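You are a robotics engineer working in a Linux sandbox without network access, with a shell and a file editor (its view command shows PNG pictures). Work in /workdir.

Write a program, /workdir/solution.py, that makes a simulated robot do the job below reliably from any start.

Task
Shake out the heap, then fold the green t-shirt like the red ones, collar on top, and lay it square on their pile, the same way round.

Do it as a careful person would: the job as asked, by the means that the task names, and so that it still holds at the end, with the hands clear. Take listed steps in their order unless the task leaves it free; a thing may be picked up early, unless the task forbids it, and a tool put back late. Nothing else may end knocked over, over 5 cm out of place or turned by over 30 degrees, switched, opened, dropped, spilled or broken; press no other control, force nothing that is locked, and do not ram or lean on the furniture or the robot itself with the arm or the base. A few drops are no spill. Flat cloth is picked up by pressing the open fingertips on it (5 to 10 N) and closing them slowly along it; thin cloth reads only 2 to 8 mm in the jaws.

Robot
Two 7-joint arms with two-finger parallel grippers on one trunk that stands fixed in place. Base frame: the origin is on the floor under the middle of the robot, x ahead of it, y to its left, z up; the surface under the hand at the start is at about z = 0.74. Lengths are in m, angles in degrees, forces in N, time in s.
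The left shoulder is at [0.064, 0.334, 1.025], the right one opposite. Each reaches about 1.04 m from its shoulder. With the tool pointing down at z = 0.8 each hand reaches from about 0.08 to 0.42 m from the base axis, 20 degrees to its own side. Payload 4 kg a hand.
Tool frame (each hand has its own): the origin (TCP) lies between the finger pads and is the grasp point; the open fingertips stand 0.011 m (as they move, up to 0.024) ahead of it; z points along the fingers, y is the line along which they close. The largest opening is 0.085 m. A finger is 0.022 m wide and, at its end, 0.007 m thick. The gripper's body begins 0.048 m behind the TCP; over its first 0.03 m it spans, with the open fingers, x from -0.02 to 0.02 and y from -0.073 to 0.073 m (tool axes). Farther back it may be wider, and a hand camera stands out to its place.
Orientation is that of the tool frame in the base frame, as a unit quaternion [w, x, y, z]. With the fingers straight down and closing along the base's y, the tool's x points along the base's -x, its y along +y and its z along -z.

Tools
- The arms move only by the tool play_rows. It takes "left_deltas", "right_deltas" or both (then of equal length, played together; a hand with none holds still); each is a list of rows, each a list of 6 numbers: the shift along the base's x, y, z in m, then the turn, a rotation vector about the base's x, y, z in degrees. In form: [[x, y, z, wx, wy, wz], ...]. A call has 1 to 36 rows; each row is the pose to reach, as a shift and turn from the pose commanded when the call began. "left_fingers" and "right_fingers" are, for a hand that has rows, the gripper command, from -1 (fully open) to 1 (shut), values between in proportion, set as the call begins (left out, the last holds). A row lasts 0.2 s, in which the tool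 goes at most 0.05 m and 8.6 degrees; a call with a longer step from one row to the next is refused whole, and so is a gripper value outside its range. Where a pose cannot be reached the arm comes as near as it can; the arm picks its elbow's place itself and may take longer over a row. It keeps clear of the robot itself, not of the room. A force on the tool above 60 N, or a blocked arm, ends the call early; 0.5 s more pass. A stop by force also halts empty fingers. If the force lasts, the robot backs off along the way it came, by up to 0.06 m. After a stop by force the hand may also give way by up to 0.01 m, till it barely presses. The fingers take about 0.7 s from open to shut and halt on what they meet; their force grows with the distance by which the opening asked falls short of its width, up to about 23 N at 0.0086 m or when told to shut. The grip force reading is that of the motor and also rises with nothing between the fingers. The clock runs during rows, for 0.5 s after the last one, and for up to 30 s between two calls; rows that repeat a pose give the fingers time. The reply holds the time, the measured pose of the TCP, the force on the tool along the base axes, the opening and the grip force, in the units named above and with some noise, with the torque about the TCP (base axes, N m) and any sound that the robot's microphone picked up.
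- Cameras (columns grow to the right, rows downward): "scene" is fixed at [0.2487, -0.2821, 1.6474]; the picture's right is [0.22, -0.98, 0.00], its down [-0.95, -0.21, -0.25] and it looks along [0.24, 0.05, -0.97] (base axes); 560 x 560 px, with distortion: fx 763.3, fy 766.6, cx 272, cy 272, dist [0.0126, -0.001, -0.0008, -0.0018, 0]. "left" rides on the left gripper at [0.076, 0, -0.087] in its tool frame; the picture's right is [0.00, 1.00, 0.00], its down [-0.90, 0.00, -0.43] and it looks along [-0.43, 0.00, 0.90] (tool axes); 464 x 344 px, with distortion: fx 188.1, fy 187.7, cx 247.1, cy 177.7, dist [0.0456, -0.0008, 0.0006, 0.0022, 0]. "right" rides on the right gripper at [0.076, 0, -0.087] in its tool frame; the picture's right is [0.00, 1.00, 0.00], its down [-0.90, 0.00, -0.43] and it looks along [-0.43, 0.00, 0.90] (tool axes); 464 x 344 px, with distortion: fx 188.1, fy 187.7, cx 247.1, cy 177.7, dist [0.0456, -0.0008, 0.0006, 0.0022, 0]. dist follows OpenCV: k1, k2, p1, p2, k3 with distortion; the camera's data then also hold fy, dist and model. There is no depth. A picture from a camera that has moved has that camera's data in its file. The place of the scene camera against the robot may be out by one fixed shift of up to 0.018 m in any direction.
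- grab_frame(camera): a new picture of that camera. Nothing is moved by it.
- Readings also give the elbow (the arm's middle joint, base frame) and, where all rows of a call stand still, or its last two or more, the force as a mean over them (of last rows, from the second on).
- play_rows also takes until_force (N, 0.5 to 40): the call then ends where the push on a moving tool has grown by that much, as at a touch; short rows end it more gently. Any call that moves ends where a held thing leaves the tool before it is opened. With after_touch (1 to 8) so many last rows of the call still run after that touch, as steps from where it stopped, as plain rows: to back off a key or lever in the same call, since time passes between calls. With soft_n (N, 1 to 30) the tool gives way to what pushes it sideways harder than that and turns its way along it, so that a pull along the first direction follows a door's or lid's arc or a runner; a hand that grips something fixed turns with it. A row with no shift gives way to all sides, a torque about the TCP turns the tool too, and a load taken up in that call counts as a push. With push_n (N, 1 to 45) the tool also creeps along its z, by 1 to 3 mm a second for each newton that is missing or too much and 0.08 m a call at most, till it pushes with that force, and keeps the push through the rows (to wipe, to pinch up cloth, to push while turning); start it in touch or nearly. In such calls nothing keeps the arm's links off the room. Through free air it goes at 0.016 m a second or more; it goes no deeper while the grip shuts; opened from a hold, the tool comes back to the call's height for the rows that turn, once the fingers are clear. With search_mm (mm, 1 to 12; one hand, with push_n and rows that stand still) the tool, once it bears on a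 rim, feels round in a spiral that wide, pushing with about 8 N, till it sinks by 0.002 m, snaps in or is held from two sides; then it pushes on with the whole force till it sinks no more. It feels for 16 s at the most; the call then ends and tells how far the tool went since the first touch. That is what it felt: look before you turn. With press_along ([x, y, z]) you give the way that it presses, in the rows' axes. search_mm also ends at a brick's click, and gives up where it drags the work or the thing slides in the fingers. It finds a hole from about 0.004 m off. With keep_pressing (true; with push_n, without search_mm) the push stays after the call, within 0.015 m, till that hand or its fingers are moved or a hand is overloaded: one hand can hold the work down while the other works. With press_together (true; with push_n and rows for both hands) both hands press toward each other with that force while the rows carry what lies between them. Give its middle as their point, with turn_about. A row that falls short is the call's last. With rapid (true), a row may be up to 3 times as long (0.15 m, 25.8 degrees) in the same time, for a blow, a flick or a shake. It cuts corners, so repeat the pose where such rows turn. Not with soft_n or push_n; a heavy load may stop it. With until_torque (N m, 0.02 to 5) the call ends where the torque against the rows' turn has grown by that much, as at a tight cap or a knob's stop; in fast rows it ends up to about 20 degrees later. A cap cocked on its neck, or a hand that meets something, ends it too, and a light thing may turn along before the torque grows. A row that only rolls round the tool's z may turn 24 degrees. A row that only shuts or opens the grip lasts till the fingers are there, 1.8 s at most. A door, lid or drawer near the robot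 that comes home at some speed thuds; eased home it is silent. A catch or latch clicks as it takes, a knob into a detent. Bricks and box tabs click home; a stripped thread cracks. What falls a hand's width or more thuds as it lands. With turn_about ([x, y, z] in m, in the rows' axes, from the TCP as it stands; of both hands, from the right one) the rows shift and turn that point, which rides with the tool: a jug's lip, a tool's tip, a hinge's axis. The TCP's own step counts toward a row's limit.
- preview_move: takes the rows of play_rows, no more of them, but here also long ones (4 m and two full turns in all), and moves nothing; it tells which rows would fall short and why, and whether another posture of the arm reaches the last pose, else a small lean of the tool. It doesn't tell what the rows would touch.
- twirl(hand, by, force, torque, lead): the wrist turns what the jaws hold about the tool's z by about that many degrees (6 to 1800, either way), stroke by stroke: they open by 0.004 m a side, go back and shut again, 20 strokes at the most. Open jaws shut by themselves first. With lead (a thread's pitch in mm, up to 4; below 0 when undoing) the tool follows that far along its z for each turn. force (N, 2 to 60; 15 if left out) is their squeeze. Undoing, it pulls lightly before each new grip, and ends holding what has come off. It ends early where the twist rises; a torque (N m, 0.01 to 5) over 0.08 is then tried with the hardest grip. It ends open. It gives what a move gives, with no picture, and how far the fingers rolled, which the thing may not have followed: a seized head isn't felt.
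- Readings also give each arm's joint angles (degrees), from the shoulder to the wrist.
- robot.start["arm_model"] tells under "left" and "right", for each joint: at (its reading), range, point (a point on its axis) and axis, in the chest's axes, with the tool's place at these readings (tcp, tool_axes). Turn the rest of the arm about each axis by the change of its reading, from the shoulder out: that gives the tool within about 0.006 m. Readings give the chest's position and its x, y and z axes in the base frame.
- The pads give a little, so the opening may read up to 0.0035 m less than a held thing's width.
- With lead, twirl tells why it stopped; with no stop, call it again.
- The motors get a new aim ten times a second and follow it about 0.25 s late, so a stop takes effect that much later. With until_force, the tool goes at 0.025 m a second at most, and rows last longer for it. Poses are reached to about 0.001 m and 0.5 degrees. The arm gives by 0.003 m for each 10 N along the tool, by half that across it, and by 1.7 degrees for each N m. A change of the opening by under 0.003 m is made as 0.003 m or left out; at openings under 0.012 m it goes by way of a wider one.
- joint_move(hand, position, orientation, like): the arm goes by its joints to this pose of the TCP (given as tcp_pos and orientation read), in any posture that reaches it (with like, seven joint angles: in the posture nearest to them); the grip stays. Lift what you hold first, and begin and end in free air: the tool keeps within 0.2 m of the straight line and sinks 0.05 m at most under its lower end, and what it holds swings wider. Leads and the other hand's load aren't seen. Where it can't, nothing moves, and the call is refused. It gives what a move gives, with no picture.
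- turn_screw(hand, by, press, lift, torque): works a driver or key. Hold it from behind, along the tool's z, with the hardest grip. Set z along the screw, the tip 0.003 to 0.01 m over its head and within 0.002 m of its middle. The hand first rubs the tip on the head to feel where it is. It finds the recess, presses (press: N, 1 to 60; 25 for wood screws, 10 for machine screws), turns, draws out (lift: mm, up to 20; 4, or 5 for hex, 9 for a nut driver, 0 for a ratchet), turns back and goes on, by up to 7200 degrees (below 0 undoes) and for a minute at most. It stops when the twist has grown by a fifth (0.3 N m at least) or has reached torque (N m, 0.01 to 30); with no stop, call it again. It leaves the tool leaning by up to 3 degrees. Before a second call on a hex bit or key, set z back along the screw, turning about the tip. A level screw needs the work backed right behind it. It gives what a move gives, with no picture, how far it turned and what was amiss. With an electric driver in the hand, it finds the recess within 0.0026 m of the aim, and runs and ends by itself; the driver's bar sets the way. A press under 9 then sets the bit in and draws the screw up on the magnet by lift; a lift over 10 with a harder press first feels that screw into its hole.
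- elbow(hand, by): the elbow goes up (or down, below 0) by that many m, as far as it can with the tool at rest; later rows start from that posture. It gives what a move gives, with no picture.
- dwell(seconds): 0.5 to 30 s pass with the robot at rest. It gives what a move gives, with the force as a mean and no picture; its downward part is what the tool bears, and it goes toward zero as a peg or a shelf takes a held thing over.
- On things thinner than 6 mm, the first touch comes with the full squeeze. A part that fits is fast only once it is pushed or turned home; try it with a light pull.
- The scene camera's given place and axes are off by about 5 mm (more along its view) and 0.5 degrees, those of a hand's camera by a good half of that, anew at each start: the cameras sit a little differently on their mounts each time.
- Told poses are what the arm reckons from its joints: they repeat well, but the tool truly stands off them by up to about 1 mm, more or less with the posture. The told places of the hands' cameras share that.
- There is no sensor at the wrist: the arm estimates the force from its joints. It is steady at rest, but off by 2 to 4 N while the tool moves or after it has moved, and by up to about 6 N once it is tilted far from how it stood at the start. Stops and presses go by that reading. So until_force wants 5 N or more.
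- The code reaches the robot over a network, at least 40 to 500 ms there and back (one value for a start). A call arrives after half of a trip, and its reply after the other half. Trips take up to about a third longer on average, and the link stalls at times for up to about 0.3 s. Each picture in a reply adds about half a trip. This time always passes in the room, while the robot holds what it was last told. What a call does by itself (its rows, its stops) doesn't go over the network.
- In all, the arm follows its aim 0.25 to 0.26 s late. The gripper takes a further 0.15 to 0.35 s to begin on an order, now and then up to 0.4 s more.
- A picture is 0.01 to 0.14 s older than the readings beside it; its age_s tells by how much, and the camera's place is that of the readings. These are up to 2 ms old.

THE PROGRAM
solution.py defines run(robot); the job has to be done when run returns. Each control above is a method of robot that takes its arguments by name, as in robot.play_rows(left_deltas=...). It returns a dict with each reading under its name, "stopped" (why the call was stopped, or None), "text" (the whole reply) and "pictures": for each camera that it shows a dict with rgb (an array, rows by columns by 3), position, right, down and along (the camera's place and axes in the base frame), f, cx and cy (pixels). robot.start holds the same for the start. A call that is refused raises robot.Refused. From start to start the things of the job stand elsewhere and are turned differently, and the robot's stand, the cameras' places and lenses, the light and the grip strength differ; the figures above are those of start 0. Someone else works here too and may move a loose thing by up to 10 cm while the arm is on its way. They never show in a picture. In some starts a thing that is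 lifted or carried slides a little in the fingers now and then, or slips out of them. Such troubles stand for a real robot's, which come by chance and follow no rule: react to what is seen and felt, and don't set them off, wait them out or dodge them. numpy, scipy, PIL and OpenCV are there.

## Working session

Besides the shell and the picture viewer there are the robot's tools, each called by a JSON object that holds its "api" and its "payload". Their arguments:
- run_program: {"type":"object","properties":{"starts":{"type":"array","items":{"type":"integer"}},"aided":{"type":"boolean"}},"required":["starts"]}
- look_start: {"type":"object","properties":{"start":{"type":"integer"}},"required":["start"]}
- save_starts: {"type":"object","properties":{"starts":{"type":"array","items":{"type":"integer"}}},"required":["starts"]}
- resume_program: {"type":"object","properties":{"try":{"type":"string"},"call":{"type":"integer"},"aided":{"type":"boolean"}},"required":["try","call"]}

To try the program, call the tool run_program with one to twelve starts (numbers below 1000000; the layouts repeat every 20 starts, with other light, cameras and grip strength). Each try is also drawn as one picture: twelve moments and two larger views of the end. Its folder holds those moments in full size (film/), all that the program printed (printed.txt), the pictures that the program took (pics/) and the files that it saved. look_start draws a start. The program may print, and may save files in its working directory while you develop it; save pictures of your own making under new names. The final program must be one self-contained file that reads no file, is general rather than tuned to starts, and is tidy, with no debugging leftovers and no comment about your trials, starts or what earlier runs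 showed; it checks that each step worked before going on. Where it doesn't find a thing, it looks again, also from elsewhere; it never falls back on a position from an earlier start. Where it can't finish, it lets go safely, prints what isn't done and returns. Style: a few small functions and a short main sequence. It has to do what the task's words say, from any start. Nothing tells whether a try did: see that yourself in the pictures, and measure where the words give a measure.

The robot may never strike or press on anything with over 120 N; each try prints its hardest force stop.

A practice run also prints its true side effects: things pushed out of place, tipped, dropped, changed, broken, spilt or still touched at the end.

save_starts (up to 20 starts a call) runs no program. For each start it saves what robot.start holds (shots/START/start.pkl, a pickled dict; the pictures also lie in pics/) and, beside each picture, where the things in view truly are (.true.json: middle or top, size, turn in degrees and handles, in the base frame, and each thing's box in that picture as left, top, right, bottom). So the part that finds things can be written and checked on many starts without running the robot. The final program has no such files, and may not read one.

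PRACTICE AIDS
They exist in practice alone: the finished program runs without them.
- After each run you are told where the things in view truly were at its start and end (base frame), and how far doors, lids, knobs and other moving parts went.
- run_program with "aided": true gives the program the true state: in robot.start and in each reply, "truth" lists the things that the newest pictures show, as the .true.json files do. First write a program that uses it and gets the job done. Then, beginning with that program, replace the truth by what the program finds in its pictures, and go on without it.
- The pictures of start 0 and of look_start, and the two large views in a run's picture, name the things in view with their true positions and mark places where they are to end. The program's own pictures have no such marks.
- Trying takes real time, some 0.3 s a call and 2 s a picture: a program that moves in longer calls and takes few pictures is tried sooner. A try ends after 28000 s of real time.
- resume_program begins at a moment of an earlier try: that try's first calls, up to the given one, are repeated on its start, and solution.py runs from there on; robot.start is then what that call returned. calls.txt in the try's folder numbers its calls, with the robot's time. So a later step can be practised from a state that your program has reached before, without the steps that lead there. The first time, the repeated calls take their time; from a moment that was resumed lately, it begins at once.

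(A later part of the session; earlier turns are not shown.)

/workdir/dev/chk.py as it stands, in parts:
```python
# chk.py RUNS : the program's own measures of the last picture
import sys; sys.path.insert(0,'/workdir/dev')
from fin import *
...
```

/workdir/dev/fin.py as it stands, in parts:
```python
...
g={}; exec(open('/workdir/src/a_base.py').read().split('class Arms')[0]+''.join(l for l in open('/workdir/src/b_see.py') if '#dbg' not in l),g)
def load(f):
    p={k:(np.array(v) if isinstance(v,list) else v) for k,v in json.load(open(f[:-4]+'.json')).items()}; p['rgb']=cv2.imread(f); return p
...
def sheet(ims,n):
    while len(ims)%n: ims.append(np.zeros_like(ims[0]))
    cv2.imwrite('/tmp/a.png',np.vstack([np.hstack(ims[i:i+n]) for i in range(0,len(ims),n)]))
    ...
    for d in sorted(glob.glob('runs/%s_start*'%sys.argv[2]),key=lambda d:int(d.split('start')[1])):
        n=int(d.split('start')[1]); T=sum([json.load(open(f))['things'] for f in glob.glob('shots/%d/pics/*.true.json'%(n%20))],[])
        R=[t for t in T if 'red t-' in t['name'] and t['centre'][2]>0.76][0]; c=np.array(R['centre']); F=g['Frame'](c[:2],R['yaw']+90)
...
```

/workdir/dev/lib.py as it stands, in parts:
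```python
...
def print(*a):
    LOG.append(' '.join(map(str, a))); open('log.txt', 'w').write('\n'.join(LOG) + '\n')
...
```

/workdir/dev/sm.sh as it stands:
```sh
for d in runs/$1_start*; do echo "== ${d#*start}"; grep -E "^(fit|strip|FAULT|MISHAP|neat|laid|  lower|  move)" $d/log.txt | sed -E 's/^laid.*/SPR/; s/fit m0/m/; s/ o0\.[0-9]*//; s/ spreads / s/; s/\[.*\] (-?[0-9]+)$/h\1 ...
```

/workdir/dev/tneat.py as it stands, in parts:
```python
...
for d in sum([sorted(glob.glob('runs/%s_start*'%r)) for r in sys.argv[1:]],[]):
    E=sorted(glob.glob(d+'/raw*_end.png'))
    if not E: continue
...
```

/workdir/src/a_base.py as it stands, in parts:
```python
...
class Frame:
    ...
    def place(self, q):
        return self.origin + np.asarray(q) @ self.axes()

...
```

{"api": "run_program", "payload": {"starts": [100,102,104,106,108,111,101,103,109,112,116,119], "aided": true}}

```text
start 100: the program ran to its end; ended at 346 s after 137 calls; force stops 0; side effects: none; picture: runs/027_start100/film.png
truly, at the start (base frame, m): green t-shirt middle [0.492, -0.402, 0.77], its own corners (two of the hem, then the upper outer ends) [[0.562, -0.394, 0.742], [0.507, -0.401, 0.741], [0.455, -0.301, 0.741], [0.551, -0.478, 0.741]], the middle of its top edge [0.405, -0.376, 0.744], 20% lying open; folded red t-shirt middle [0.497, -0.013, 0.771], turned -83.0 degrees; folded red t-shirt middle [0.509, -0.004, 0.75], turned -86.0 degrees; address label middle [0.408, 0.26, 0.815], turned -90.0 degrees; label feeder middle [0.451, 0.26, 0.777], turned -90.0 degrees
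truly, at the end (base frame, m): green t-shirt middle [0.483, -0.014, 0.795], its own corners (two of the hem, then the upper outer ends) [[0.566, 0.01, 0.786], [0.589, -0.025, 0.783], [0.492, 0.001, 0.782], [0.496, -0.032, 0.789]], the middle of its top edge [0.594, -0.01, 0.79], 29% lying open; folded red t-shirt middle [0.498, -0.015, 0.771], turned -83.0 degrees; folded red t-shirt middle [0.509, -0.005, 0.75], turned -85.0 degrees; address label middle [0.408, 0.26, 0.815], turned -90.0 degrees
truly, parts that move: red mailer right inner wall turns from 90 (shut) to 0 (open) degrees: 0 at the start, 0 to 0 on the way, 0 at the end; red mailer right wall top turns from 90 (shut) to 0 (open) degrees: 0 at the start, 0 to 0 on the way, 0 at the end; red mailer right outer wall turns from 90 (shut) to 0 (open) degrees: -0 at the start, -0 to -0 on the way, -0 at the end; red mailer right back ear turns from 90 (shut) to 0 (open) degrees: 0 at the start, 0 to 0 on the way, 0 at the end; red mailer right lid wing turns from 90 (shut) to 0 (open) degrees: 0 at the start, 0 to 0 on the way, 0 at the end; red mailer right front ear turns from 90 (shut) to 0 (open) degrees: -0 at the start, -0 to -0 on the way, -0 at the end

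start 102: the program ran to its end; ended at 487 s after 190 calls; force stops 0; side effects: none; picture: runs/027_start102/film.png
truly, at the start (base frame, m): green t-shirt middle [0.559, -0.327, 0.77], its own corners (two of the hem, then the upper outer ends) [[0.488, -0.335, 0.742], [0.543, -0.329, 0.741], [0.595, -0.429, 0.741], [0.499, -0.252, 0.741]], the middle of its top edge [0.645, -0.354, 0.744], 20% lying open; folded red t-shirt middle [0.489, 0.053, 0.771], turned -90.0 degrees; folded red t-shirt middle [0.499, 0.055, 0.75], turned -93.0 degrees
truly, at the end (base frame, m): green t-shirt middle [0.481, 0.053, 0.794], its own corners (two of the hem, then the upper outer ends) [[0.566, 0.071, 0.783], [0.591, 0.021, 0.789], [0.5, 0.086, 0.783], [0.496, 0.055, 0.792]], the middle of its top edge [0.589, 0.047, 0.791], 29% lying open; folded red t-shirt middle [0.489, 0.053, 0.771], turned -90.0 degrees; folded red t-shirt middle [0.499, 0.055, 0.75], turned -93.0 degrees; address label middle [0.458, 0.31, 0.815], turned -90.0 degrees
truly, parts that move: red mailer right inner wall turns from 90 (shut) to 0 (open) degrees: 0 at the start, 0 to 0 on the way, 0 at the end; red mailer right wall top turns from 90 (shut) to 0 (open) degrees: 0 at the start, 0 to 0 on the way, 0 at the end; red mailer right back ear turns from 90 (shut) to 0 (open) degrees: 0 at the start, 0 to 0 on the way, 0 at the end; red mailer right outer wall turns from 90 (shut) to 0 (open) degrees: -0 at the start, -0 to -0 on the way, -0 at the end; red mailer right front ear turns from 90 (shut) to 0 (open) degrees: -0 at the start, -0 to -0 on the way, -0 at the end; red mailer right lid wing turns from 90 (shut) to 0 (open) degrees: 0 at the start, 0 to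 0 on the way, 0 at the end

start 104: the program ran to its end; ended at 243 s after 93 calls; force stops 0; side effects: none; picture: runs/027_start104/film.png
truly, at the start (base frame, m): green t-shirt middle [0.609, -0.427, 0.77], its own corners (two of the hem, then the upper outer ends) [[0.539, -0.435, 0.742], [0.594, -0.429, 0.741], [0.645, -0.529, 0.741], [0.549, -0.352, 0.741]], the middle of its top edge [0.695, -0.454, 0.744], 20% lying open; folded red t-shirt middle [0.58, -0.047, 0.771], turned -62.0 degrees; folded red t-shirt middle [0.586, -0.043, 0.75], turned -64.0 degrees; address label middle [0.508, 0.21, 0.815], turned -90.0 degrees; label feeder middle [0.551, 0.21, 0.777], turned -90.0 degrees
truly, at the end (base frame, m): green t-shirt middle [0.561, -0.048, 0.795], its own corners (two of the hem, then the upper outer ends) [[0.63, 0.005, 0.783], [0.579, -0.019, 0.783], [0.574, -0.056, 0.783], [0.582, -0.066, 0.792]], the middle of its top edge [0.666, 0.0, 0.783], 29% lying open; address label middle [0.508, 0.21, 0.815], turned -90.0 degrees; folded red t-shirt middle [0.58, -0.047, 0.771], turned -62.0 degrees; folded red t-shirt middle [0.586, -0.043, 0.75], turned -64.0 degrees
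truly, parts that move: red mailer right inner wall turns from 90 (shut) to 0 (open) degrees: 0 at the start, 0 to 0 on the way, 0 at the end; red mailer right wall top turns from 90 (shut) to 0 (open) degrees: 0 at the start, 0 to 0 on the way, 0 at the end; red mailer right outer wall turns from 90 (shut) to 0 (open) degrees: -0 at the start, -0 to -0 on the way, -0 at the end; red mailer right back ear turns from 90 (shut) to 0 (open) degrees: 0 at the start, 0 to 0 on the way, 0 at the end; red mailer right lid wing turns from 90 (shut) to 0 (open) degrees: 0 at the start, 0 to 0 on the way, 0 at the end; red mailer right front ear turns from 90 (shut) to 0 (open) degrees: -0 at the start, -0 to -0 on the way, -0 at the end

start 106: the program ran to its end; ended at 372 s after 142 calls; force stops 0; side effects: none; picture: runs/027_start106/film.png
truly, at the start (base frame, m): green t-shirt middle [0.609, -0.277, 0.77], its own corners (two of the hem, then the upper outer ends) [[0.538, -0.285, 0.742], [0.593, -0.279, 0.741], [0.645, -0.379, 0.741], [0.549, -0.202, 0.741]], the middle of its top edge [0.695, -0.304, 0.744], 20% lying open; folded red t-shirt middle [0.493, 0.029, 0.771], turned -65.0 degrees; folded red t-shirt middle [0.5, 0.035, 0.75], turned -68.0 degrees; address label middle [0.508, 0.36, 0.815], turned -90.0 degrees
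truly, at the end (base frame, m): green t-shirt middle [0.48, 0.024, 0.794], its own corners (two of the hem, then the upper outer ends) [[0.548, 0.088, 0.783], [0.595, -0.003, 0.789], [0.51, 0.061, 0.783], [0.464, 0.014, 0.787]], the middle of its top edge [0.575, 0.082, 0.785], 29% lying open; folded red t-shirt middle [0.493, 0.029, 0.771], turned -65.0 degrees; folded red t-shirt middle [0.5, 0.035, 0.75], turned -68.0 degrees
truly, parts that move: red mailer right inner wall turns from 90 (shut) to 0 (open) degrees: 0 at the start, 0 to 0 on the way, 0 at the end; red mailer right wall top turns from 90 (shut) to 0 (open) degrees: 0 at the start, 0 to 0 on the way, 0 at the end; red mailer right outer wall turns from 90 (shut) to 0 (open) degrees: -0 at the start, -0 to -0 on the way, -0 at the end

start 108: the program ran to its end; ended at 372 s after 130 calls; force stops 0; side effects: none; picture: runs/027_start108/film.png
truly, at the start (base frame, m): green t-shirt middle [0.492, -0.302, 0.77], its own corners (two of the hem, then the upper outer ends) [[0.562, -0.294, 0.742], [0.507, -0.301, 0.741], [0.455, -0.201, 0.741], [0.551, -0.378, 0.741]], the middle of its top edge [0.405, -0.276, 0.744], 20% lying open; folded red t-shirt middle [0.435, 0.06, 0.771], turned -100.0 degrees; folded red t-shirt middle [0.445, 0.057, 0.75], turned -102.0 degrees
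truly, at the end (base frame, m): green t-shirt middle [0.433, 0.057, 0.792], its own corners (two of the hem, then the upper outer ends) [[0.545, 0.066, 0.783], [0.53, 0.02, 0.783], [0.445, 0.081, 0.782], [0.447, 0.038, 0.787]], the middle of its top edge [0.534, 0.027, 0.793], 30% lying open; folded red t-shirt middle [0.435, 0.06, 0.771], turned -100.0 degrees; folded red t-shirt middle [0.445, 0.057, 0.75], turned -102.0 degrees
truly, parts that move: red mailer right inner wall turns from 90 (shut) to 0 (open) degrees: 0 at the start, 0 to 0 on the way, 0 at the end; red mailer right wall top turns from 90 (shut) to 0 (open) degrees: 0 at the start, 0 to 0 on the way, 0 at the end; red mailer right outer wall turns from 90 (shut) to 0 (open) degrees: -0 at the start, -0 to -0 on the way, -0 at the end; red mailer right back ear turns from 90 (shut) to 0 (open) degrees: 0 at the start, 0 to 0 on the way, 0 at the end; red mailer right front ear turns from 90 (shut) to 0 (open) degrees: -0 at the start, -0 to -0 on the way, -0 at the end; red mailer right lid wing turns from 90 (shut) to 0 (open) degrees: 0 at the start, 0 to 0 on the way, 0 at the end

start 111: the program ran to its end; ended at 386 s after 136 calls; force stops 0; side effects: none; picture: runs/027_start111/film.png
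truly, at the start (base frame, m): green t-shirt middle [0.492, -0.402, 0.77], its own corners (two of the hem, then the upper outer ends) [[0.562, -0.394, 0.742], [0.507, -0.401, 0.741], [0.455, -0.301, 0.741], [0.551, -0.478, 0.741]], the middle of its top edge [0.405, -0.376, 0.744], 20% lying open; folded red t-shirt middle [0.419, -0.084, 0.771], turned -69.0 degrees; folded red t-shirt middle [0.427, -0.076, 0.75], turned -72.0 degrees; address label middle [0.408, 0.26, 0.815], turned -90.0 degrees; label feeder middle [0.451, 0.26, 0.777], turned -90.0 degrees; shirt basket middle [0.83, 0.048, 0.782], turned -91.0 degrees
truly, at the end (base frame, m): green t-shirt middle [0.403, -0.091, 0.793], its own corners (two of the hem, then the upper outer ends) [[0.473, -0.043, 0.783], [0.505, -0.079, 0.783], [0.413, -0.057, 0.782], [0.412, -0.087, 0.787]], the middle of its top edge [0.51, -0.064, 0.789], 30% lying open; folded red t-shirt middle [0.419, -0.084, 0.771], turned -69.0 degrees; folded red t-shirt middle [0.427, -0.076, 0.75], turned -72.0 degrees
truly, parts that move: red mailer right inner wall turns from 90 (shut) to 0 (open) degrees: 0 at the start, 0 to 0 on the way, 0 at the end; red mailer right lid wing turns from 90 (shut) to 0 (open) degrees: 0 at the start, 0 to 0 on the way, 0 at the end; red mailer right wall top turns from 90 (shut) to 0 (open) degrees: 0 at the start, 0 to 0 on the way, 0 at the end

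start 101: the program ran to its end; ended at 685 s after 266 calls; force stops 0; side effects: none; picture: runs/027_start101/film.png
truly, at the start (base frame, m): green t-shirt middle [0.491, -0.403, 0.77], its own corners (two of the hem, then the upper outer ends) [[0.562, -0.395, 0.742], [0.507, -0.401, 0.741], [0.455, -0.301, 0.741], [0.551, -0.478, 0.741]], the middle of its top edge [0.405, -0.376, 0.744], 20% lying open; folded red t-shirt middle [0.429, 0.011, 0.771], turned -70.0 degrees; folded red t-shirt middle [0.437, 0.021, 0.75], turned -73.0 degrees; address label middle [0.408, 0.26, 0.815], turned -90.0 degrees; label feeder middle [0.451, 0.26, 0.777], turned -90.0 degrees
truly, at the end (base frame, m): green t-shirt middle [0.54, -0.511, 0.747], its own corners (two of the hem, then the upper outer ends) [[0.417, -0.536, 0.751], [0.596, -0.734, 0.745], [0.363, -0.627, 0.747], [0.658, -0.26, 0.757]], the middle of its top edge [0.445, -0.387, 0.742], 59% lying open; address label middle [0.408, 0.26, 0.815], turned -90.0 degrees; label feeder middle [0.451, 0.26, 0.777], turned -90.0 degrees; red mailer right inner wall middle [0.361, 0.398, 0.741], turned to 0.0 degrees (shut 90.0, open 0.0); folded red t-shirt middle [0.429, 0.012, 0.771], turned -70.0 degrees; red mailer right wall top middle [0.361, 0.43, 0.741], turned to 0.0 degrees (shut 90.0, open 0.0); folded red t-shirt middle [0.437, 0.021, 0.75], turned -73.0 degrees; red mailer right outer wall middle [0.361, 0.462, 0.741], turned to -0.0 degrees (shut 90.0, open 0.0); red mailer right back ear middle [0.445, 0.47, 0.741], turned to 0.0 degrees (shut 90.0, open 0.0); red mailer right front ear middle [0.277, 0.47, 0.741], turned to -0.0 degrees (shut 90.0, open 0.0)
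truly, parts that move: red mailer right inner wall turns from 90 (shut) to 0 (open) degrees: 0 at the start, 0 to 0 on the way, 0 at the end; red mailer right wall top turns from 90 (shut) to 0 (open) degrees: 0 at the start, 0 to 0 on the way, 0 at the end; red mailer right outer wall turns from 90 (shut) to 0 (open) degrees: -0 at the start, -0 to -0 on the way, -0 at the end; red mailer right back ear turns from 90 (shut) to 0 (open) degrees: 0 at the start, 0 to 0 on the way, 0 at the end; red mailer right lid wing turns from 90 (shut) to 0 (open) degrees: 0 at the start, 0 to 0 on the way, 0 at the end; red mailer right front ear turns from 90 (shut) to 0 (open) degrees: -0 at the start, -0 to -0 on the way, -0 at the end
This attempt failed: injected

start 103: the program ran to its end; ended at 562 s after 222 calls; force stops 0; side effects: none; picture: runs/027_start103/film.png
truly, at the start (base frame, m): green t-shirt middle [0.491, -0.303, 0.77], its own corners (two of the hem, then the upper outer ends) [[0.562, -0.295, 0.742], [0.507, -0.301, 0.741], [0.455, -0.201, 0.741], [0.551, -0.378, 0.741]], the middle of its top edge [0.405, -0.276, 0.744], 20% lying open; folded red t-shirt middle [0.46, 0.074, 0.771], turned -97.0 degrees; folded red t-shirt middle [0.47, 0.071, 0.75], turned -99.0 degrees
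truly, at the end (base frame, m): green t-shirt middle [0.45, 0.083, 0.795], its own corners (two of the hem, then the upper outer ends) [[0.537, 0.093, 0.783], [0.544, 0.033, 0.783], [0.476, 0.097, 0.782], [0.465, 0.072, 0.793]], the middle of its top edge [0.562, 0.062, 0.785], 30% lying open; folded red t-shirt middle [0.46, 0.074, 0.771], turned -96.0 degrees; folded red t-shirt middle [0.47, 0.071, 0.75], turned -99.0 degrees
truly, parts that move: red mailer right inner wall turns from 90 (shut) to 0 (open) degrees: 0 at the start, 0 to 0 on the way, 0 at the end; red mailer right wall top turns from 90 (shut) to 0 (open) degrees: 0 at the start, 0 to 0 on the way, 0 at the end; red mailer right outer wall turns from 90 (shut) to 0 (open) degrees: -0 at the start, -0 to -0 on the way, -0 at the end; red mailer right back ear turns from 90 (shut) to 0 (open) degrees: 0 at the start, 0 to 0 on the way, 0 at the end; red mailer right front ear turns from 90 (shut) to 0 (open) degrees: -0 at the start, -0 to -0 on the way, -0 at the end; red mailer right lid wing turns from 90 (shut) to 0 (open) degrees: 0 at the start, 0 to 0 on the way, 0 at the end
This attempt failed: injected

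start 109: the program ran to its end; ended at 680 s after 270 calls; force stops 0; side effects: none; picture: runs/027_start109/film.png
truly, at the start (base frame, m): green t-shirt middle [0.509, -0.377, 0.77], its own corners (two of the hem, then the upper outer ends) [[0.438, -0.385, 0.742], [0.493, -0.379, 0.741], [0.545, -0.479, 0.741], [0.449, -0.302, 0.741]], the middle of its top edge [0.595, -0.404, 0.744], 20% lying open; folded red t-shirt middle [0.377, -0.014, 0.771], turned -66.0 degrees; folded red t-shirt middle [0.385, -0.008, 0.75], turned -68.0 degrees; shirt basket middle [0.801, -0.035, 0.782], turned -76.0 degrees; label feeder middle [0.451, 0.26, 0.777], turned -90.0 degrees
truly, at the end (base frame, m): green t-shirt middle [0.545, -0.503, 0.75], its own corners (two of the hem, then the upper outer ends) [[0.658, -0.261, 0.747], [0.428, -0.423, 0.754], [0.57, -0.636, 0.741], [0.373, -0.427, 0.751]], the middle of its top edge [0.484, -0.648, 0.742], 52% lying open; label feeder middle [0.451, 0.26, 0.777], turned -90.0 degrees; folded red t-shirt middle [0.377, -0.014, 0.771], turned -65.0 degrees; folded red t-shirt middle [0.385, -0.008, 0.75], turned -68.0 degrees
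truly, parts that move: red mailer right inner wall turns from 90 (shut) to 0 (open) degrees: 0 at the start, 0 to 0 on the way, 0 at the end; red mailer right wall top turns from 90 (shut) to 0 (open) degrees: 0 at the start, 0 to 0 on the way, 0 at the end; red mailer right front ear turns from 90 (shut) to 0 (open) degrees: -0 at the start, -0 to -0 on the way, -0 at the end; red mailer right outer wall turns from 90 (shut) to 0 (open) degrees: -0 at the start, -0 to -0 on the way, -0 at the end; red mailer right back ear turns from 90 (shut) to 0 (open) degrees: 0 at the start, 0 to 0 on the way, 0 at the end; red mailer right lid wing turns from 90 (shut) to 0 (open) degrees: 0 at the start, 0 to 0 on the way, 0 at the end
This attempt failed: injected

start 112: the program ran to its end; ended at 670 s after 262 calls; force stops 0; side effects: none; picture: runs/027_start112/film.png
truly, at the start (base frame, m): green t-shirt middle [0.542, -0.352, 0.77], its own corners (two of the hem, then the upper outer ends) [[0.612, -0.344, 0.742], [0.557, -0.351, 0.741], [0.505, -0.251, 0.741], [0.601, -0.428, 0.741]], the middle of its top edge [0.455, -0.326, 0.744], 20% lying open; folded red t-shirt middle [0.522, 0.028, 0.771], turned -89.0 degrees; folded red t-shirt middle [0.532, 0.032, 0.75], turned -92.0 degrees; address label middle [0.458, 0.31, 0.815], turned -90.0 degrees; label feeder middle [0.501, 0.31, 0.777], turned -90.0 degrees; shirt basket middle [0.864, 0.023, 0.782], turned -95.0 degrees
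truly, at the end (base frame, m): green t-shirt middle [0.603, -0.495, 0.75], its own corners (two of the hem, then the upper outer ends) [[0.648, -0.251, 0.752], [0.587, -0.325, 0.741], [0.597, -0.683, 0.749], [0.423, -0.499, 0.744]], the middle of its top edge [0.61, -0.672, 0.752], 47% lying open; label feeder middle [0.501, 0.31, 0.777], turned -90.0 degrees; folded red t-shirt middle [0.522, 0.026, 0.771], turned -89.0 degrees; folded red t-shirt middle [0.532, 0.03, 0.75], turned -92.0 degrees
truly, parts that move: red mailer right inner wall turns from 90 (shut) to 0 (open) degrees: 0 at the start, 0 to 0 on the way, 0 at the end; red mailer right wall top turns from 90 (shut) to 0 (open) degrees: 0 at the start, 0 to 0 on the way, 0 at the end; red mailer right outer wall turns from 90 (shut) to 0 (open) degrees: -0 at the start, -0 to -0 on the way, -0 at the end; red mailer right back ear turns from 90 (shut) to 0 (open) degrees: 0 at the start, 0 to 0 on the way, 0 at the end; red mailer right front ear turns from 90 (shut) to 0 (open) degrees: -0 at the start, -0 to -0 on the way, -0 at the end; red mailer right lid wing turns from 90 (shut) to 0 (open) degrees: 0 at the start, 0 to 0 on the way, 0 at the end
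This attempt failed: injected

start 116: the program ran to its end; ended at 686 s after 246 calls; force stops 0; side effects: none; picture: runs/027_start116/film.png
truly, at the start (base frame, m): green t-shirt middle [0.542, -0.452, 0.77], its own corners (two of the hem, then the upper outer ends) [[0.612, -0.444, 0.742], [0.557, -0.451, 0.741], [0.505, -0.351, 0.741], [0.601, -0.528, 0.741]], the middle of its top edge [0.455, -0.426, 0.744], 20% lying open; folded red t-shirt middle [0.513, -0.075, 0.771], turned -71.0 degrees; folded red t-shirt middle [0.521, -0.065, 0.75], turned -74.0 degrees; address label middle [0.458, 0.21, 0.815], turned -90.0 degrees; label feeder middle [0.501, 0.21, 0.777], turned -90.0 degrees
truly, at the end (base frame, m): green t-shirt middle [0.548, -0.413, 0.745], its own corners (two of the hem, then the upper outer ends) [[0.353, -0.592, 0.753], [0.306, -0.298, 0.744], [0.612, -0.225, 0.741], [0.703, -0.525, 0.756]], the middle of its top edge [0.743, -0.393, 0.742], 89% lying open; address label middle [0.458, 0.21, 0.815], turned -90.0 degrees; label feeder middle [0.501, 0.21, 0.777], turned -90.0 degrees; folded red t-shirt middle [0.513, -0.075, 0.771], turned -71.0 degrees
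truly, parts that move: red mailer right inner wall turns from 90 (shut) to 0 (open) degrees: 0 at the start, 0 to 0 on the way, 0 at the end; red mailer right wall top turns from 90 (shut) to 0 (open) degrees: 0 at the start, 0 to 0 on the way, 0 at the end; red mailer right outer wall turns from 90 (shut) to 0 (open) degrees: -0 at the start, -0 to -0 on the way, -0 at the end; red mailer right back ear turns from 90 (shut) to 0 (open) degrees: 0 at the start, 0 to 0 on the way, 0 at the end; red mailer right lid wing turns from 90 (shut) to 0 (open) degrees: 0 at the start, 0 to 0 on the way, 0 at the end; red mailer back wall turns from 90 (shut) to 0 (open) degrees: -0 at the start, -0 to -0 on the way, -0 at the end; red mailer right front ear turns from 90 (shut) to 0 (open) degrees: -0 at the start, -0 to -0 on the way, -0 at the end; red mailer front wall turns from 90 (shut) to 0 (open) degrees: 0 at the start, 0 to 0 on the way, 0 at the end
This attempt failed: injected

start 119: the program ran to its end; ended at 654 s after 246 calls; force stops 0; side effects: none; picture: runs/027_start119/film.png
truly, at the start (base frame, m): green t-shirt middle [0.491, -0.403, 0.77], its own corners (two of the hem, then the upper outer ends) [[0.562, -0.395, 0.742], [0.507, -0.401, 0.741], [0.455, -0.301, 0.741], [0.551, -0.478, 0.741]], the middle of its top edge [0.405, -0.376, 0.744], 20% lying open; folded red t-shirt middle [0.438, -0.008, 0.771], turned -85.0 degrees; folded red t-shirt middle [0.45, -0.001, 0.75], turned -87.0 degrees; shirt basket middle [0.776, -0.022, 0.782], turned -102.0 degrees; label feeder middle [0.451, 0.26, 0.777], turned -90.0 degrees
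truly, at the end (base frame, m): green t-shirt middle [0.538, -0.408, 0.748], its own corners (two of the hem, then the upper outer ends) [[0.342, -0.231, 0.75], [0.323, -0.544, 0.753], [0.602, -0.593, 0.741], [0.676, -0.282, 0.743]], the middle of its top edge [0.567, -0.409, 0.742], 72% lying open; address label middle [0.408, 0.26, 0.815], turned -90.0 degrees; label feeder middle [0.451, 0.26, 0.777], turned -90.0 degrees; folded red t-shirt middle [0.438, -0.008, 0.771], turned -84.0 degrees; folded red t-shirt middle [0.45, -0.001, 0.75], turned -87.0 degrees
truly, parts that move: red mailer right inner wall turns from 90 (shut) to 0 (open) degrees: 0 at the start, 0 to 0 on the way, 0 at the end; red mailer right wall top turns from 90 (shut) to 0 (open) degrees: 0 at the start, 0 to 0 on the way, 0 at the end; red mailer right outer wall turns from 90 (shut) to 0 (open) degrees: -0 at the start, -0 to -0 on the way, -0 at the end; red mailer right front ear turns from 90 (shut) to 0 (open) degrees: -0 at the start, -0 to -0 on the way, -0 at the end; red mailer right back ear turns from 90 (shut) to 0 (open) degrees: 0 at the start, 0 to 0 on the way, 0 at the end; red mailer right lid wing turns from 90 (shut) to 0 (open) degrees: 0 at the start, 0 to 0 on the way, 0 at the end
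This attempt failed: injected
```

```bash
cd /workdir; sh dev/sm.sh 027 | sed -E 's/ a0?\.[0-9]+//g; s/ u0//g; s/ s0//g;s/\|  move[^|]*//g' | cut -c1-620; python dev/ev.py 027 | grep -v "^ *hem" | sed -E "s/fits.*//; s/print [0-9]+ bare False//g; s/ +/ /g"
cat > dev/redo.py <<'E'
# redo.py RUN starts: the views that follow the last look at the pile
import sys; sys.path.insert(0,'/workdir/dev')
from fin import *
ims=[]
for n in sys.argv[2].split(','):
    F=sorted(glob.glob('runs/%s_start%s/v*.png'%(sys.argv[1],n))); k=[i for i,f in enumerate(F) if 'end' in f][3]
    for f in F[k+1:k+15]:
        m=cv2.resize(cv2.imread(f)[125:435,260:660],None,fx=.62,fy=.62,interpolation=cv2.INTER_AREA); cv2.putText(m,n+' '+os.path.basename(f)[1:7],(3,12),0,0.4,(255,0,0),1); ims.append(m)
    while len(ims)%7: ims.append(np.zeros_like(ims[0]))
sheet(ims,7)
E
python dev/redo.py 027 101,109,112,119
```

```text
== 100
m.15 t.00 e.05 h186|strip .38 .90|m.50 t.93 e.00 u1 h35|m.50 t.00 e.90 u1 h183|SPR|m.67 t.95 e.63 s1 h193|m.66 t.81 e.80 h94|SPR|m.59 t.62 e.72 u1 s1 h188|m.54 t.00 e.93 u1 s1 h181|SPR|m.72 t.95 e.95 u1 s2 h188|neat size 10 off 3 loose 5
== 101
m.16 t.01 e.00 h55|strip .45 .82|m.49 t.90 e.00 h37|m.48 t.00 e.80 h179|SPR|m.68 t.94 e.84 u1 s1 h192|FAULT ('see20', ())|MISHAP end injected|m.13 t.00 e.00 h61|strip .19 1.04|strip .36 .84|m.48 t.92 e.00 u1 h37|m.49 t.00 e.95 h185|SPR|m.71 t.88 e.94 s1 h191|m.63 t.91 e.64 h95|SPR|m.44 t.04 e.88 u1 s1 h191|m.44 t.00 e.82 u1 s1 h176|SPR|m.45 t.03 e.91 u1 s2 h190|m.46 t.00 e.85 u1 s2 h176|SPR|m.45 t.03 e.92 u1 s3 h190|m.62 t.90 e.39 u1 s3 h182|SPR|m.60 t.91 e.44 u1 s4 h195|strip .45 .80|m.49 t.94 e.00 h319
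== 102
m.16 t.01 e.00 h238|strip .31 .93|strip .31 .87|m.25 t.67 e.00 h354|m.28 t.00 e.16 h175|m.24 t.00 e.43 h178|strip .42 .86|m.50 t.94 e.00 u1 h39|m.53 t.00 e.91 h177|SPR|m.73 t.94 e.94 s1 h191|m.63 t.84 e.77 h96|SPR|m.73 t.92 e.58 u1 s1 h191|m.53 t.00 e.98 s1 h177|SPR|m.78 t.94 e.96 u1 s2 h188|neat size 11 off 8 loose 4
== 103
m.15 t.11 e.00 h210|strip .44 .93|strip .44 .87|m.53 t.96 e.00 h40|m.53 t.00 e.88 h179|SPR|m.70 t.96 e.93 u1 s1 h192|FAULT ('see20', ())|MISHAP end injected|  lower stopped in row 4 (left hand): the force on the tool changed by|m.17 t.08 e.00 h137|strip .36 .88|m.30 t.00 e.57 h213|m.39 t.85 e.02 h94|SPR|m.41 t.50 e.01 u1 s1 h181|m.40 t.00 e.91 u1 s1 h178|SPR|m.75 t.94 e.95 u1 s2 h188|neat size 17 off 11 loose 6
== 104
m.16 t.01 e.00 h234|strip .33 .91|m.43 t.00 e.83 h93|SPR|m.56 t.92 e.36 u1 s1 h94|SPR|m.70 t.95 e.89 u1 s2 h191|neat size 5 off 7 loose 8
== 106
m.17 t.00 e.04 h95|strip .35 .90|m.20 t.00 e.44 h198|m.26 t.00 e.25 u1 h202|m.45 t.00 e.96 h186|SPR|m.69 t.90 e.91 s1 h190|m.62 t.90 e.60 h94|SPR|m.67 t.92 e.70 u1 s1 h187|m.48 t.00 e.92 u1 s1 h178|SPR|m.70 t.91 e.86 u1 s2 h189|neat size 10 off 14 loose 12
== 108
m.15 t.11 e.00 h208|strip .37 .90|m.47 t.83 e.00 u1 h36|m.48 t.00 e.93 h188|SPR|m.72 t.93 e.93 s1 h191|m.56 t.87 e.62 h93|SPR|m.82 t.90 e.61 u1 s1 h191|m.53 t.00 e.94 u1 s1 h176|SPR|m.72 t.92 e.95 u1 s2 h190|neat size 11 off 8 loose 9
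== 109
m.16 t.10 e.00 h27|strip .38 .85|m.25 t.00 e.16 h238|m.36 t.22 e.39 h89|SPR|m.44 t.44 e.32 u1 s1 h193|m.32 t.00 e.27 u1 s1 h178|m.33 t.00 e.06 u1 s1 h143|strip .45 .82|m.51 t.95 e.00 u1 h38|m.53 t.00 e.96 h180|SPR|m.75 t.95 e.95 s1 h190|m.55 t.71 e.84 h91|SPR|m.63 t.87 e.42 u1 s1 h191|m.49 t.00 e.98 u1 s1 h176|SPR|m.68 t.85 e.91 u1 s2 h190|FAULT ('see20', ())|MISHAP end injected|  lower stopped in row 4 (left hand): the force on the tool changed by|m.14 t.00 e.00 h259|strip .20 1.03|strip .26 .95|strip .38 .80|m.32 t.00 e.49 h206
== 111
m.15 t.00 e.05 h185|strip .38 .91|m.48 t.87 e.00 u1 h37|m.48 t.00 e.86 u1 h186|SPR|m.68 t.89 e.85 s1 h192|m.58 t.81 e.70 h95|SPR|m.59 t.67 e.83 u1 s1 h190|m.50 t.00 e.94 u1 s1 h180|SPR|m.66 t.88 e.89 u1 s2 h188|neat size 13 off 0 loose 8
== 112
m.15 t.10 e.00 h207|strip .43 .89|m.49 t.96 e.00 h38|m.51 t.00 e.86 h181|SPR|m.73 t.95 e.97 u1 s1 h191|FAULT ('see20', ())|MISHAP end injected|m.18 t.00 e.00 h117|strip .32 .93|strip .32 .88|m.24 t.00 e.42 h190|m.21 t.00 e.37 h177|m.31 t.76 e.00 h285|strip .38 .87|m.21 t.00 e.41 h159|m.27 t.00 e.12 h187|SPR|m.26 t.00 e.47 s1 h194|SPR|m.26 t.00 e.49 s2 h191|SPR|m.23 t.00 e.56 s3 h191|SPR|m.34 t.00 e.57 s4 h79|strip .32 .96|strip .33 .89|m.39 t.72 e.00 h70
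== 116
m.15 t.00 e.05 h185|strip .44 .86|m.51 t.95 e.00 h38|m.50 t.00 e.93 h182|SPR|m.72 t.95 e.87 u1 s1 h190|FAULT ('see20', ())|MISHAP end injected|m.14 t.00 e.00 h221|strip .25 .97|strip .39 .88|m.55 t.93 e.00 u1 h317|m.55 t.00 e.92 h176|SPR|m.76 t.95 e.96 s1 h191|m.56 t.93 e.55 h92|SPR|m.46 t.07 e.96 u1 s1 h190|m.50 t.43 e.12 u1 s1 h184|m.29 t.07 e.55 s1 h239|strip .35 .93|strip .37 .89|m.34 t.00 e.78 h121|SPR|m.66 t.93 e.69 s1 h187
== 119
m.16 t.01 e.00 h57|strip .39 .90|m.48 t.82 e.00 u1 h36|m.54 t.00 e.93 h185|SPR|m.75 t.92 e.93 s1 h192|m.57 t.88 e.68 h92|SPR|m.50 t.43 e.65 u1 s1 h191|m.49 t.00 e.86 u1 s1 h179|SPR|m.70 t.91 e.91 u1 s2 h192|FAULT ('see20', ())|MISHAP end injected|m.14 t.00 e.00 h186|strip .30 .96|strip .43 .76|m.52 t.96 e.00 u1 h38|m.53 t.00 e.88 h178|SPR|m.72 t.95 e.93 s1 h191|m.57 t.93 e.65 h92|SPR|m.57 t.96 e.35 u1 s1 h194|m.49 t.00 e.97 u1 s1 h176
100 gaps 7.1 4.4 6.1 6.8 res [-6 65 -7 73] [-6 20 -7 63] [-1 7 -8 3] 
101 gaps 6.5 4.8 4.8 4.8 res [-7 61 -3 86] [-6 22 -3 83] [ 1 7 -5 2] 
102 gaps 4.4 6.5 4.7 4.4 res [-13 64 -3 91] [-15 16 -3 79] [-9 2 -3 5] 
103 gaps 4.4 5.6 4.8 6.4 res [ -4 51 -1 101] [-3 15 -4 56] [ 1 2 1 15] 
104 gaps 3.3 4.3 6.3 4.0 res [-11 45 1 95] [ 1 19 -3 76] [ 1 4 -2 2] 
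106 gaps 6.1 6.4 6.4 5.5 res [-6 57 -0 85] [ 4 24 -7 48] [ 6 4 -4 5] 
108 gaps 6.1 6.5 6.5 4.3 res [-13 56 -1 74] [-14 25 -1 37] [-8 11 1 -1] 
109 gaps 4.3 4.3 4.3 6.5 res [-5 70 -4 82] [-3 22 -7 64] [ 3 4 -8 2] 
111 gaps 4.4 4.4 4.4 5.1 res [-5 63 -9 83] [ -3 23 -10 63] [ 7 9 -14 5] 
112 gaps 5.2 6.5 5.9 5.6 res [-11 52 -0 92] [-7 24 -0 73] [-5 6 4 3] 
116 gaps 4.1 4.3 5.2 4.1 res [ -7 60 -5 101] [-8 19 -8 50] [-4 7 -8 3] 
119 gaps 4.0 6.8 6.5 4.0 res [-8 63 -0 99] [-4 20 2 74] [-1 6 2 9] 
```

View /tmp/a.png

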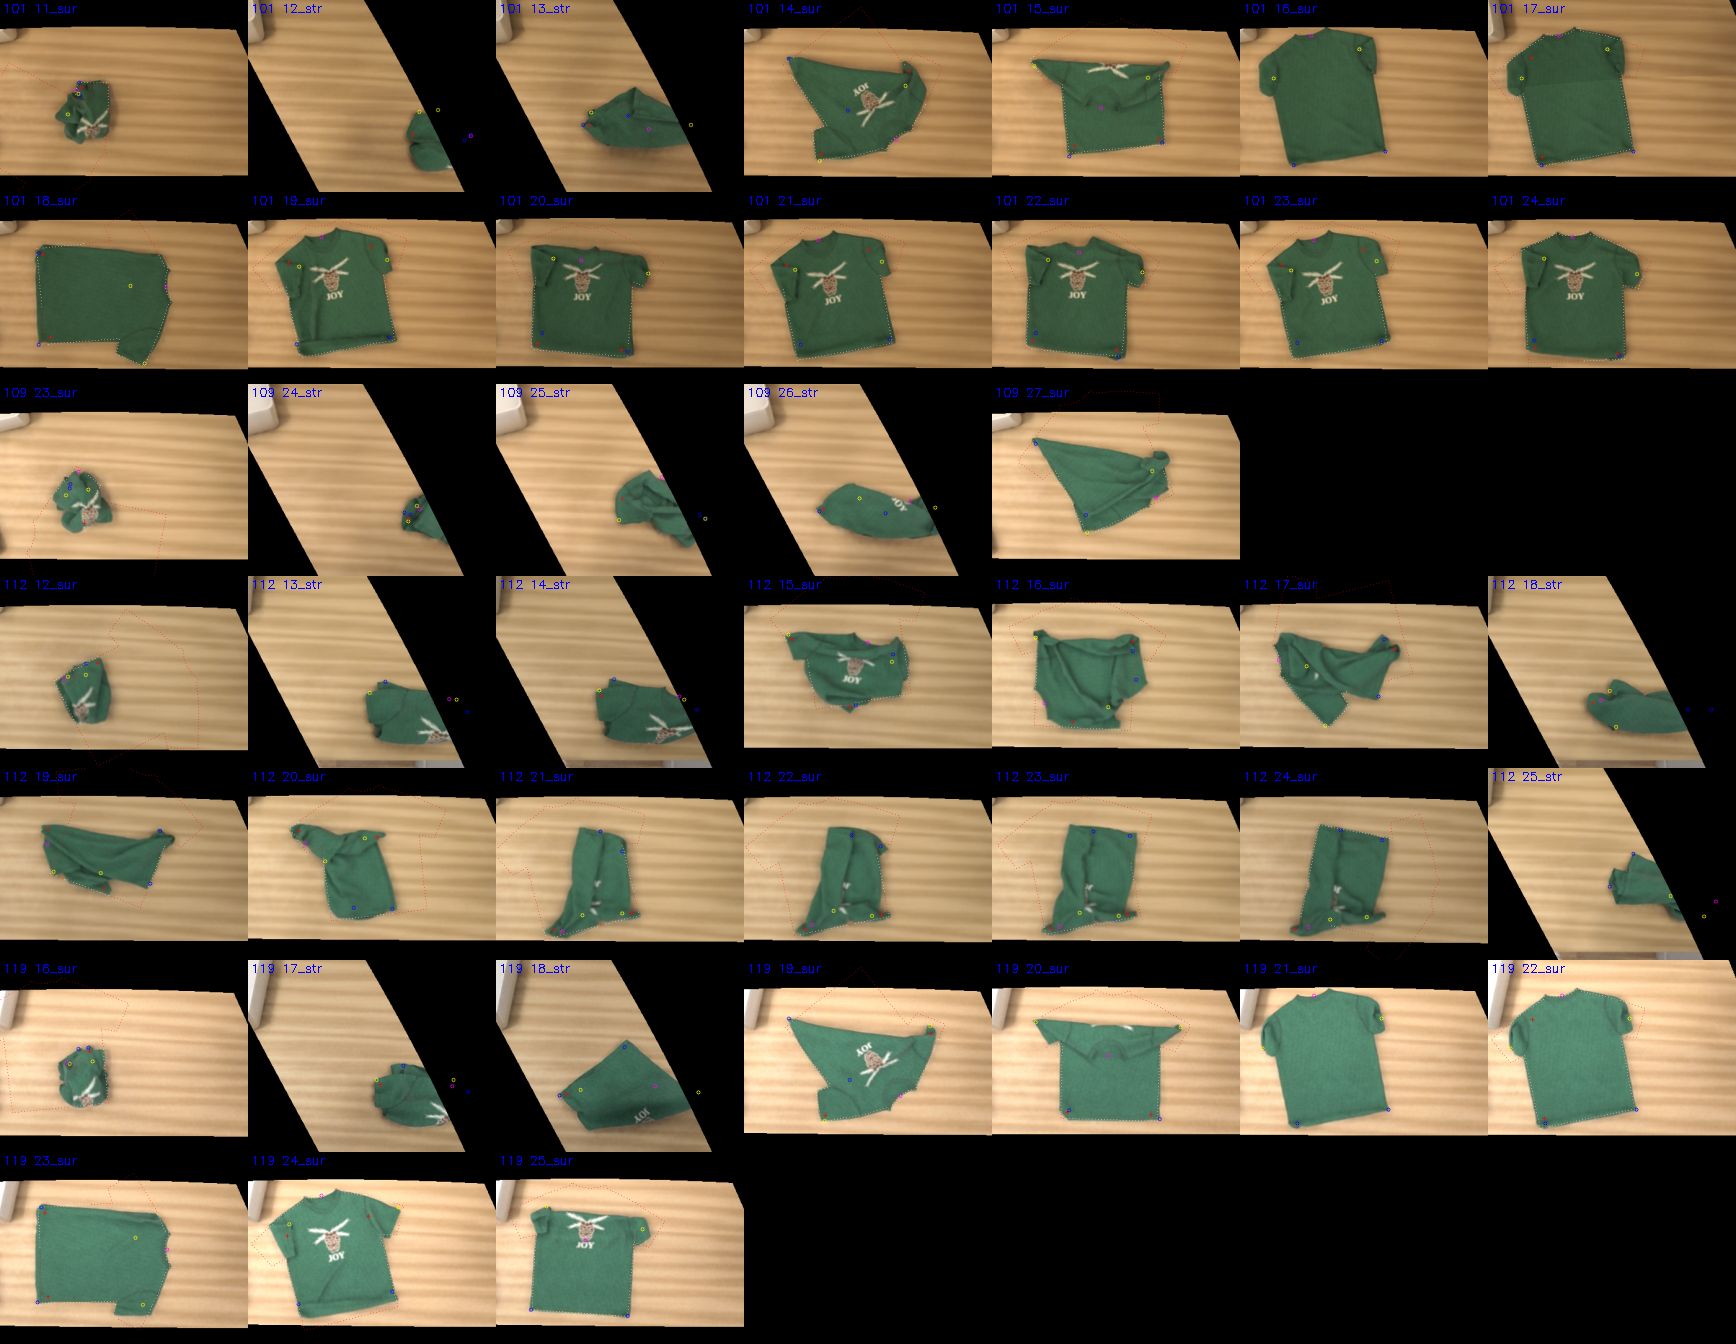

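```bash
cd /workdir; python - <<'E'
import sys; sys.path.insert(0,'/workdir/dev')
from fin import *
ims=[]
for n in (109,119,101,116,103,104):
    F=sorted(glob.glob('runs/027_start%s/v*.png'%n))
    for k,f in enumerate(F[:4]):
        im=cv2.imread(f); m=cv2.resize(im[200:400,290:490],None,fx=1.25,fy=1.25) if k==0 else cv2.resize(im[140:420,320:660],(250,206),interpolation=cv2.INTER_AREA); m=cv2.copyMakeBorder(m,0,250-m.shape[0],0,0,0); cv2.putText(m,'%d '%n+os.path.basename(f)[1:7],(3,12),0,0.4,(255,0,0),1); ims.append(m)
sheet(ims,8)
E
cp /tmp/a.png /tmp/b.png; python dev/fin.py end 027 >/dev/null 2>&1; python - <<'E'
import sys; sys.path.insert(0,'/workdir/dev')
from fin import *
ims=[]
for d in sorted(glob.glob('runs/027_start*')):
    n=int(d.split('start')[1]); T=sum([json.load(open(f))['things'] for f in glob.glob('shots/%d/pics/*.true.json'%(n%20))],[])
    R=[t for t in T if 'red t-' in t['name'] and t['centre'][2]>0.76][0]; F=g['Frame'](R['centre'][:2],R['yaw']+90)
    u,v=np.meshgrid(np.arange(200),np.arange(220)); P=F.place(np.dstack([(110-v)*.0013,(100-u)*.0013]))
    m=cv2.remap(cv2.imread(sorted(glob.glob(d+'/raw*_end.png'))[-1]),((0.4-P[...,1])/0.002).astype(np.float32),((1.1-P[...,0])/0.002).astype(np.float32),cv2.INTER_CUBIC)
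    cv2.rectangle(m,(100-72,110-88),(100+72,110+88),(255,255,255),1); cv2.putText(m,str(n),(3,14),0,0.5,(255,0,0),1); ims.append(m)
sheet(ims,6)
E
```

```text
(no output)
```

View /tmp/b.png

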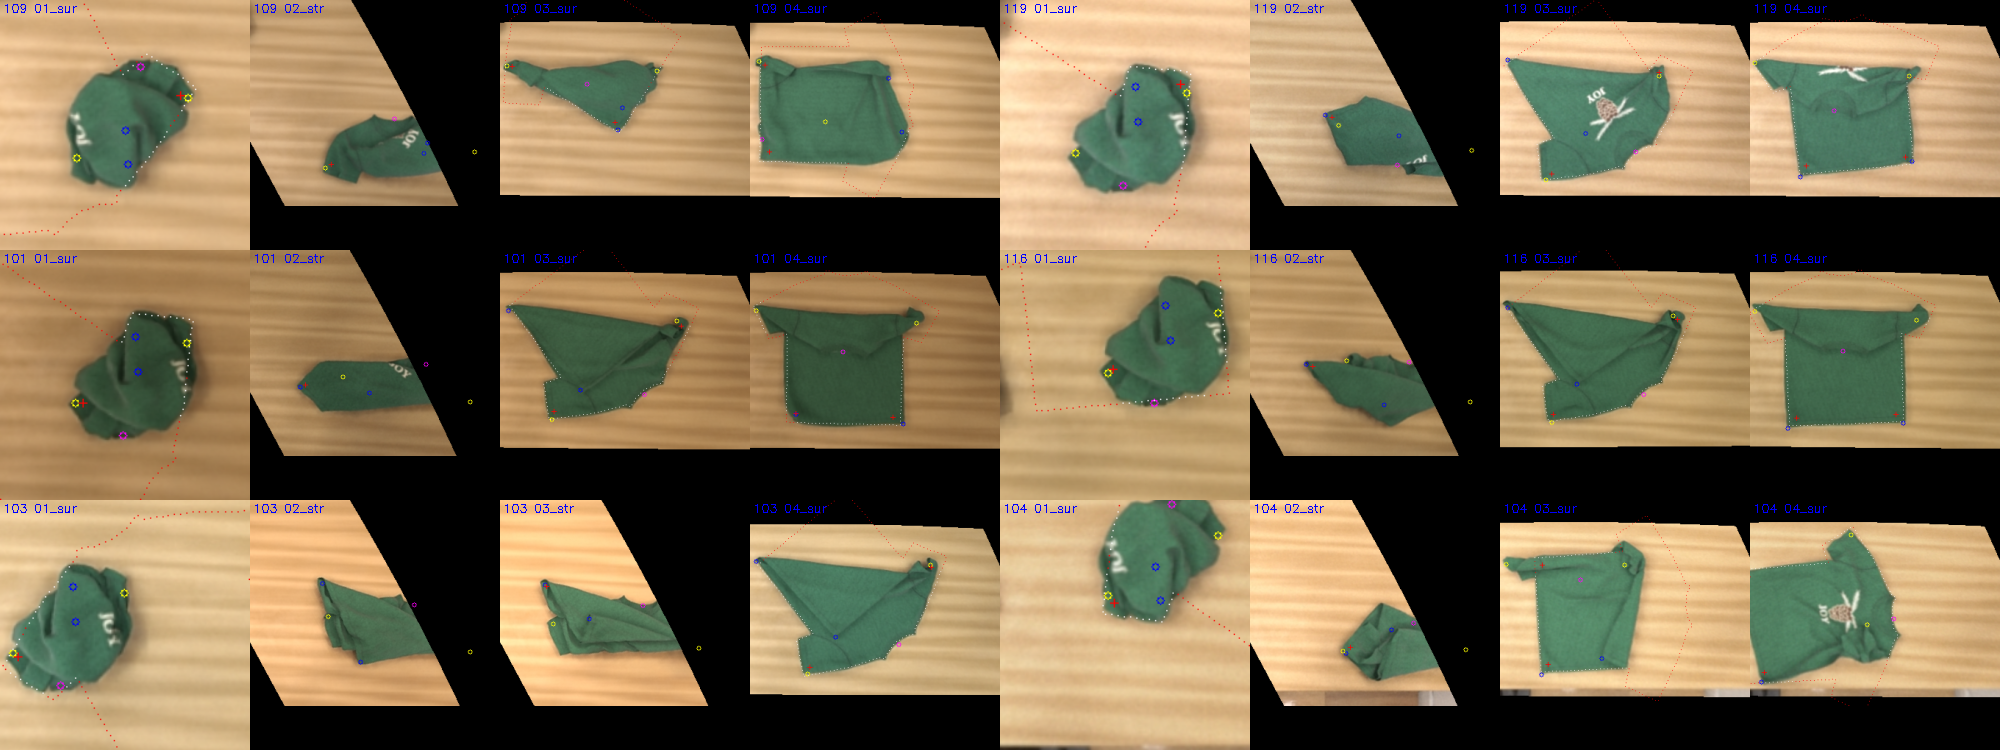

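View /tmp/a.png

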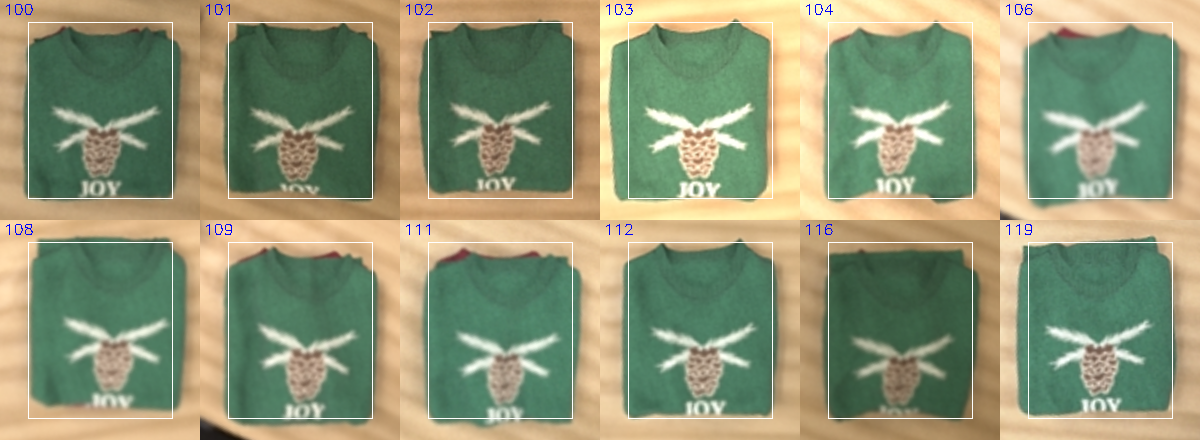

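```bash
cd /workdir; cat > dev/cor3.py <<'E'
import sys; sys.path.insert(0,'/workdir/dev')
from fin import *
from scipy.spatial import cKDTree
GRID=g['GRID']; D=[]
for d in sorted(sum([glob.glob('runs/%s_start*'%r) for r in sys.argv[1].split(',')],[])):
    n=int(d.split('start')[1]); f=[f for f in sorted(glob.glob(d+'/pics/*_right.png')) if '/000' not in f][0]
    p=load(f); u,v=g['project'](p,np.dstack([GRID,np.full(GRID.shape[:2],.743)])); rgb=cv2.remap(p['rgb'],u.astype(np.float32),v.astype(np.float32),cv2.INTER_LINEAR)[...,::-1].copy(); m=g['patches'](g['is_green'](rgb))[0]
    T=sum([json.load(open(f))['things'] for f in glob.glob('shots/%d/pics/*.true.json'%(n%20))],[]); G=[t for t in T if t['name'].startswith('green')][0]; c=np.array(G['centre'][:2]); A=G['neck'][0]<c[0]
    r,_,b=g['channels'](rgb); mask=g['patches'](m|(g['grow'](m,8)&(b>.8*r)&(r>0)))[0]; p,_=g['outline'](mask)
    good=g['length']((p-c)*(1 if A else -1)-[-.041,.109])<.02
    ch=g['pale_spots'](g['grow'](mask,-3),rgb); s=g['bluntness'](mask,p,.021)-g['length'](p-GRID[mask].mean(0))
    dd=np.minimum(cKDTree(np.r_[ch,[[9,9]]]).query(p)[0],.15); s2=s-.5*dd
    D.append((s[~good].min()-s[good].min(),s2[~good].min()-s2[good].min()) if good.any() else (0,0))
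    if D[-1][1]<.025: print(n,len(ch),np.round(D[-1],3),mask.sum()-m.sum())
D=np.array(D); print(len(D),(D<=0).sum(0),np.median(D,0))
E
python dev/cor3.py 023,024,025,026,027
```

```text
38 313 [-0.118 -0.13 ] 1544
60 [4 1] [0.02044431 0.05774239]
```

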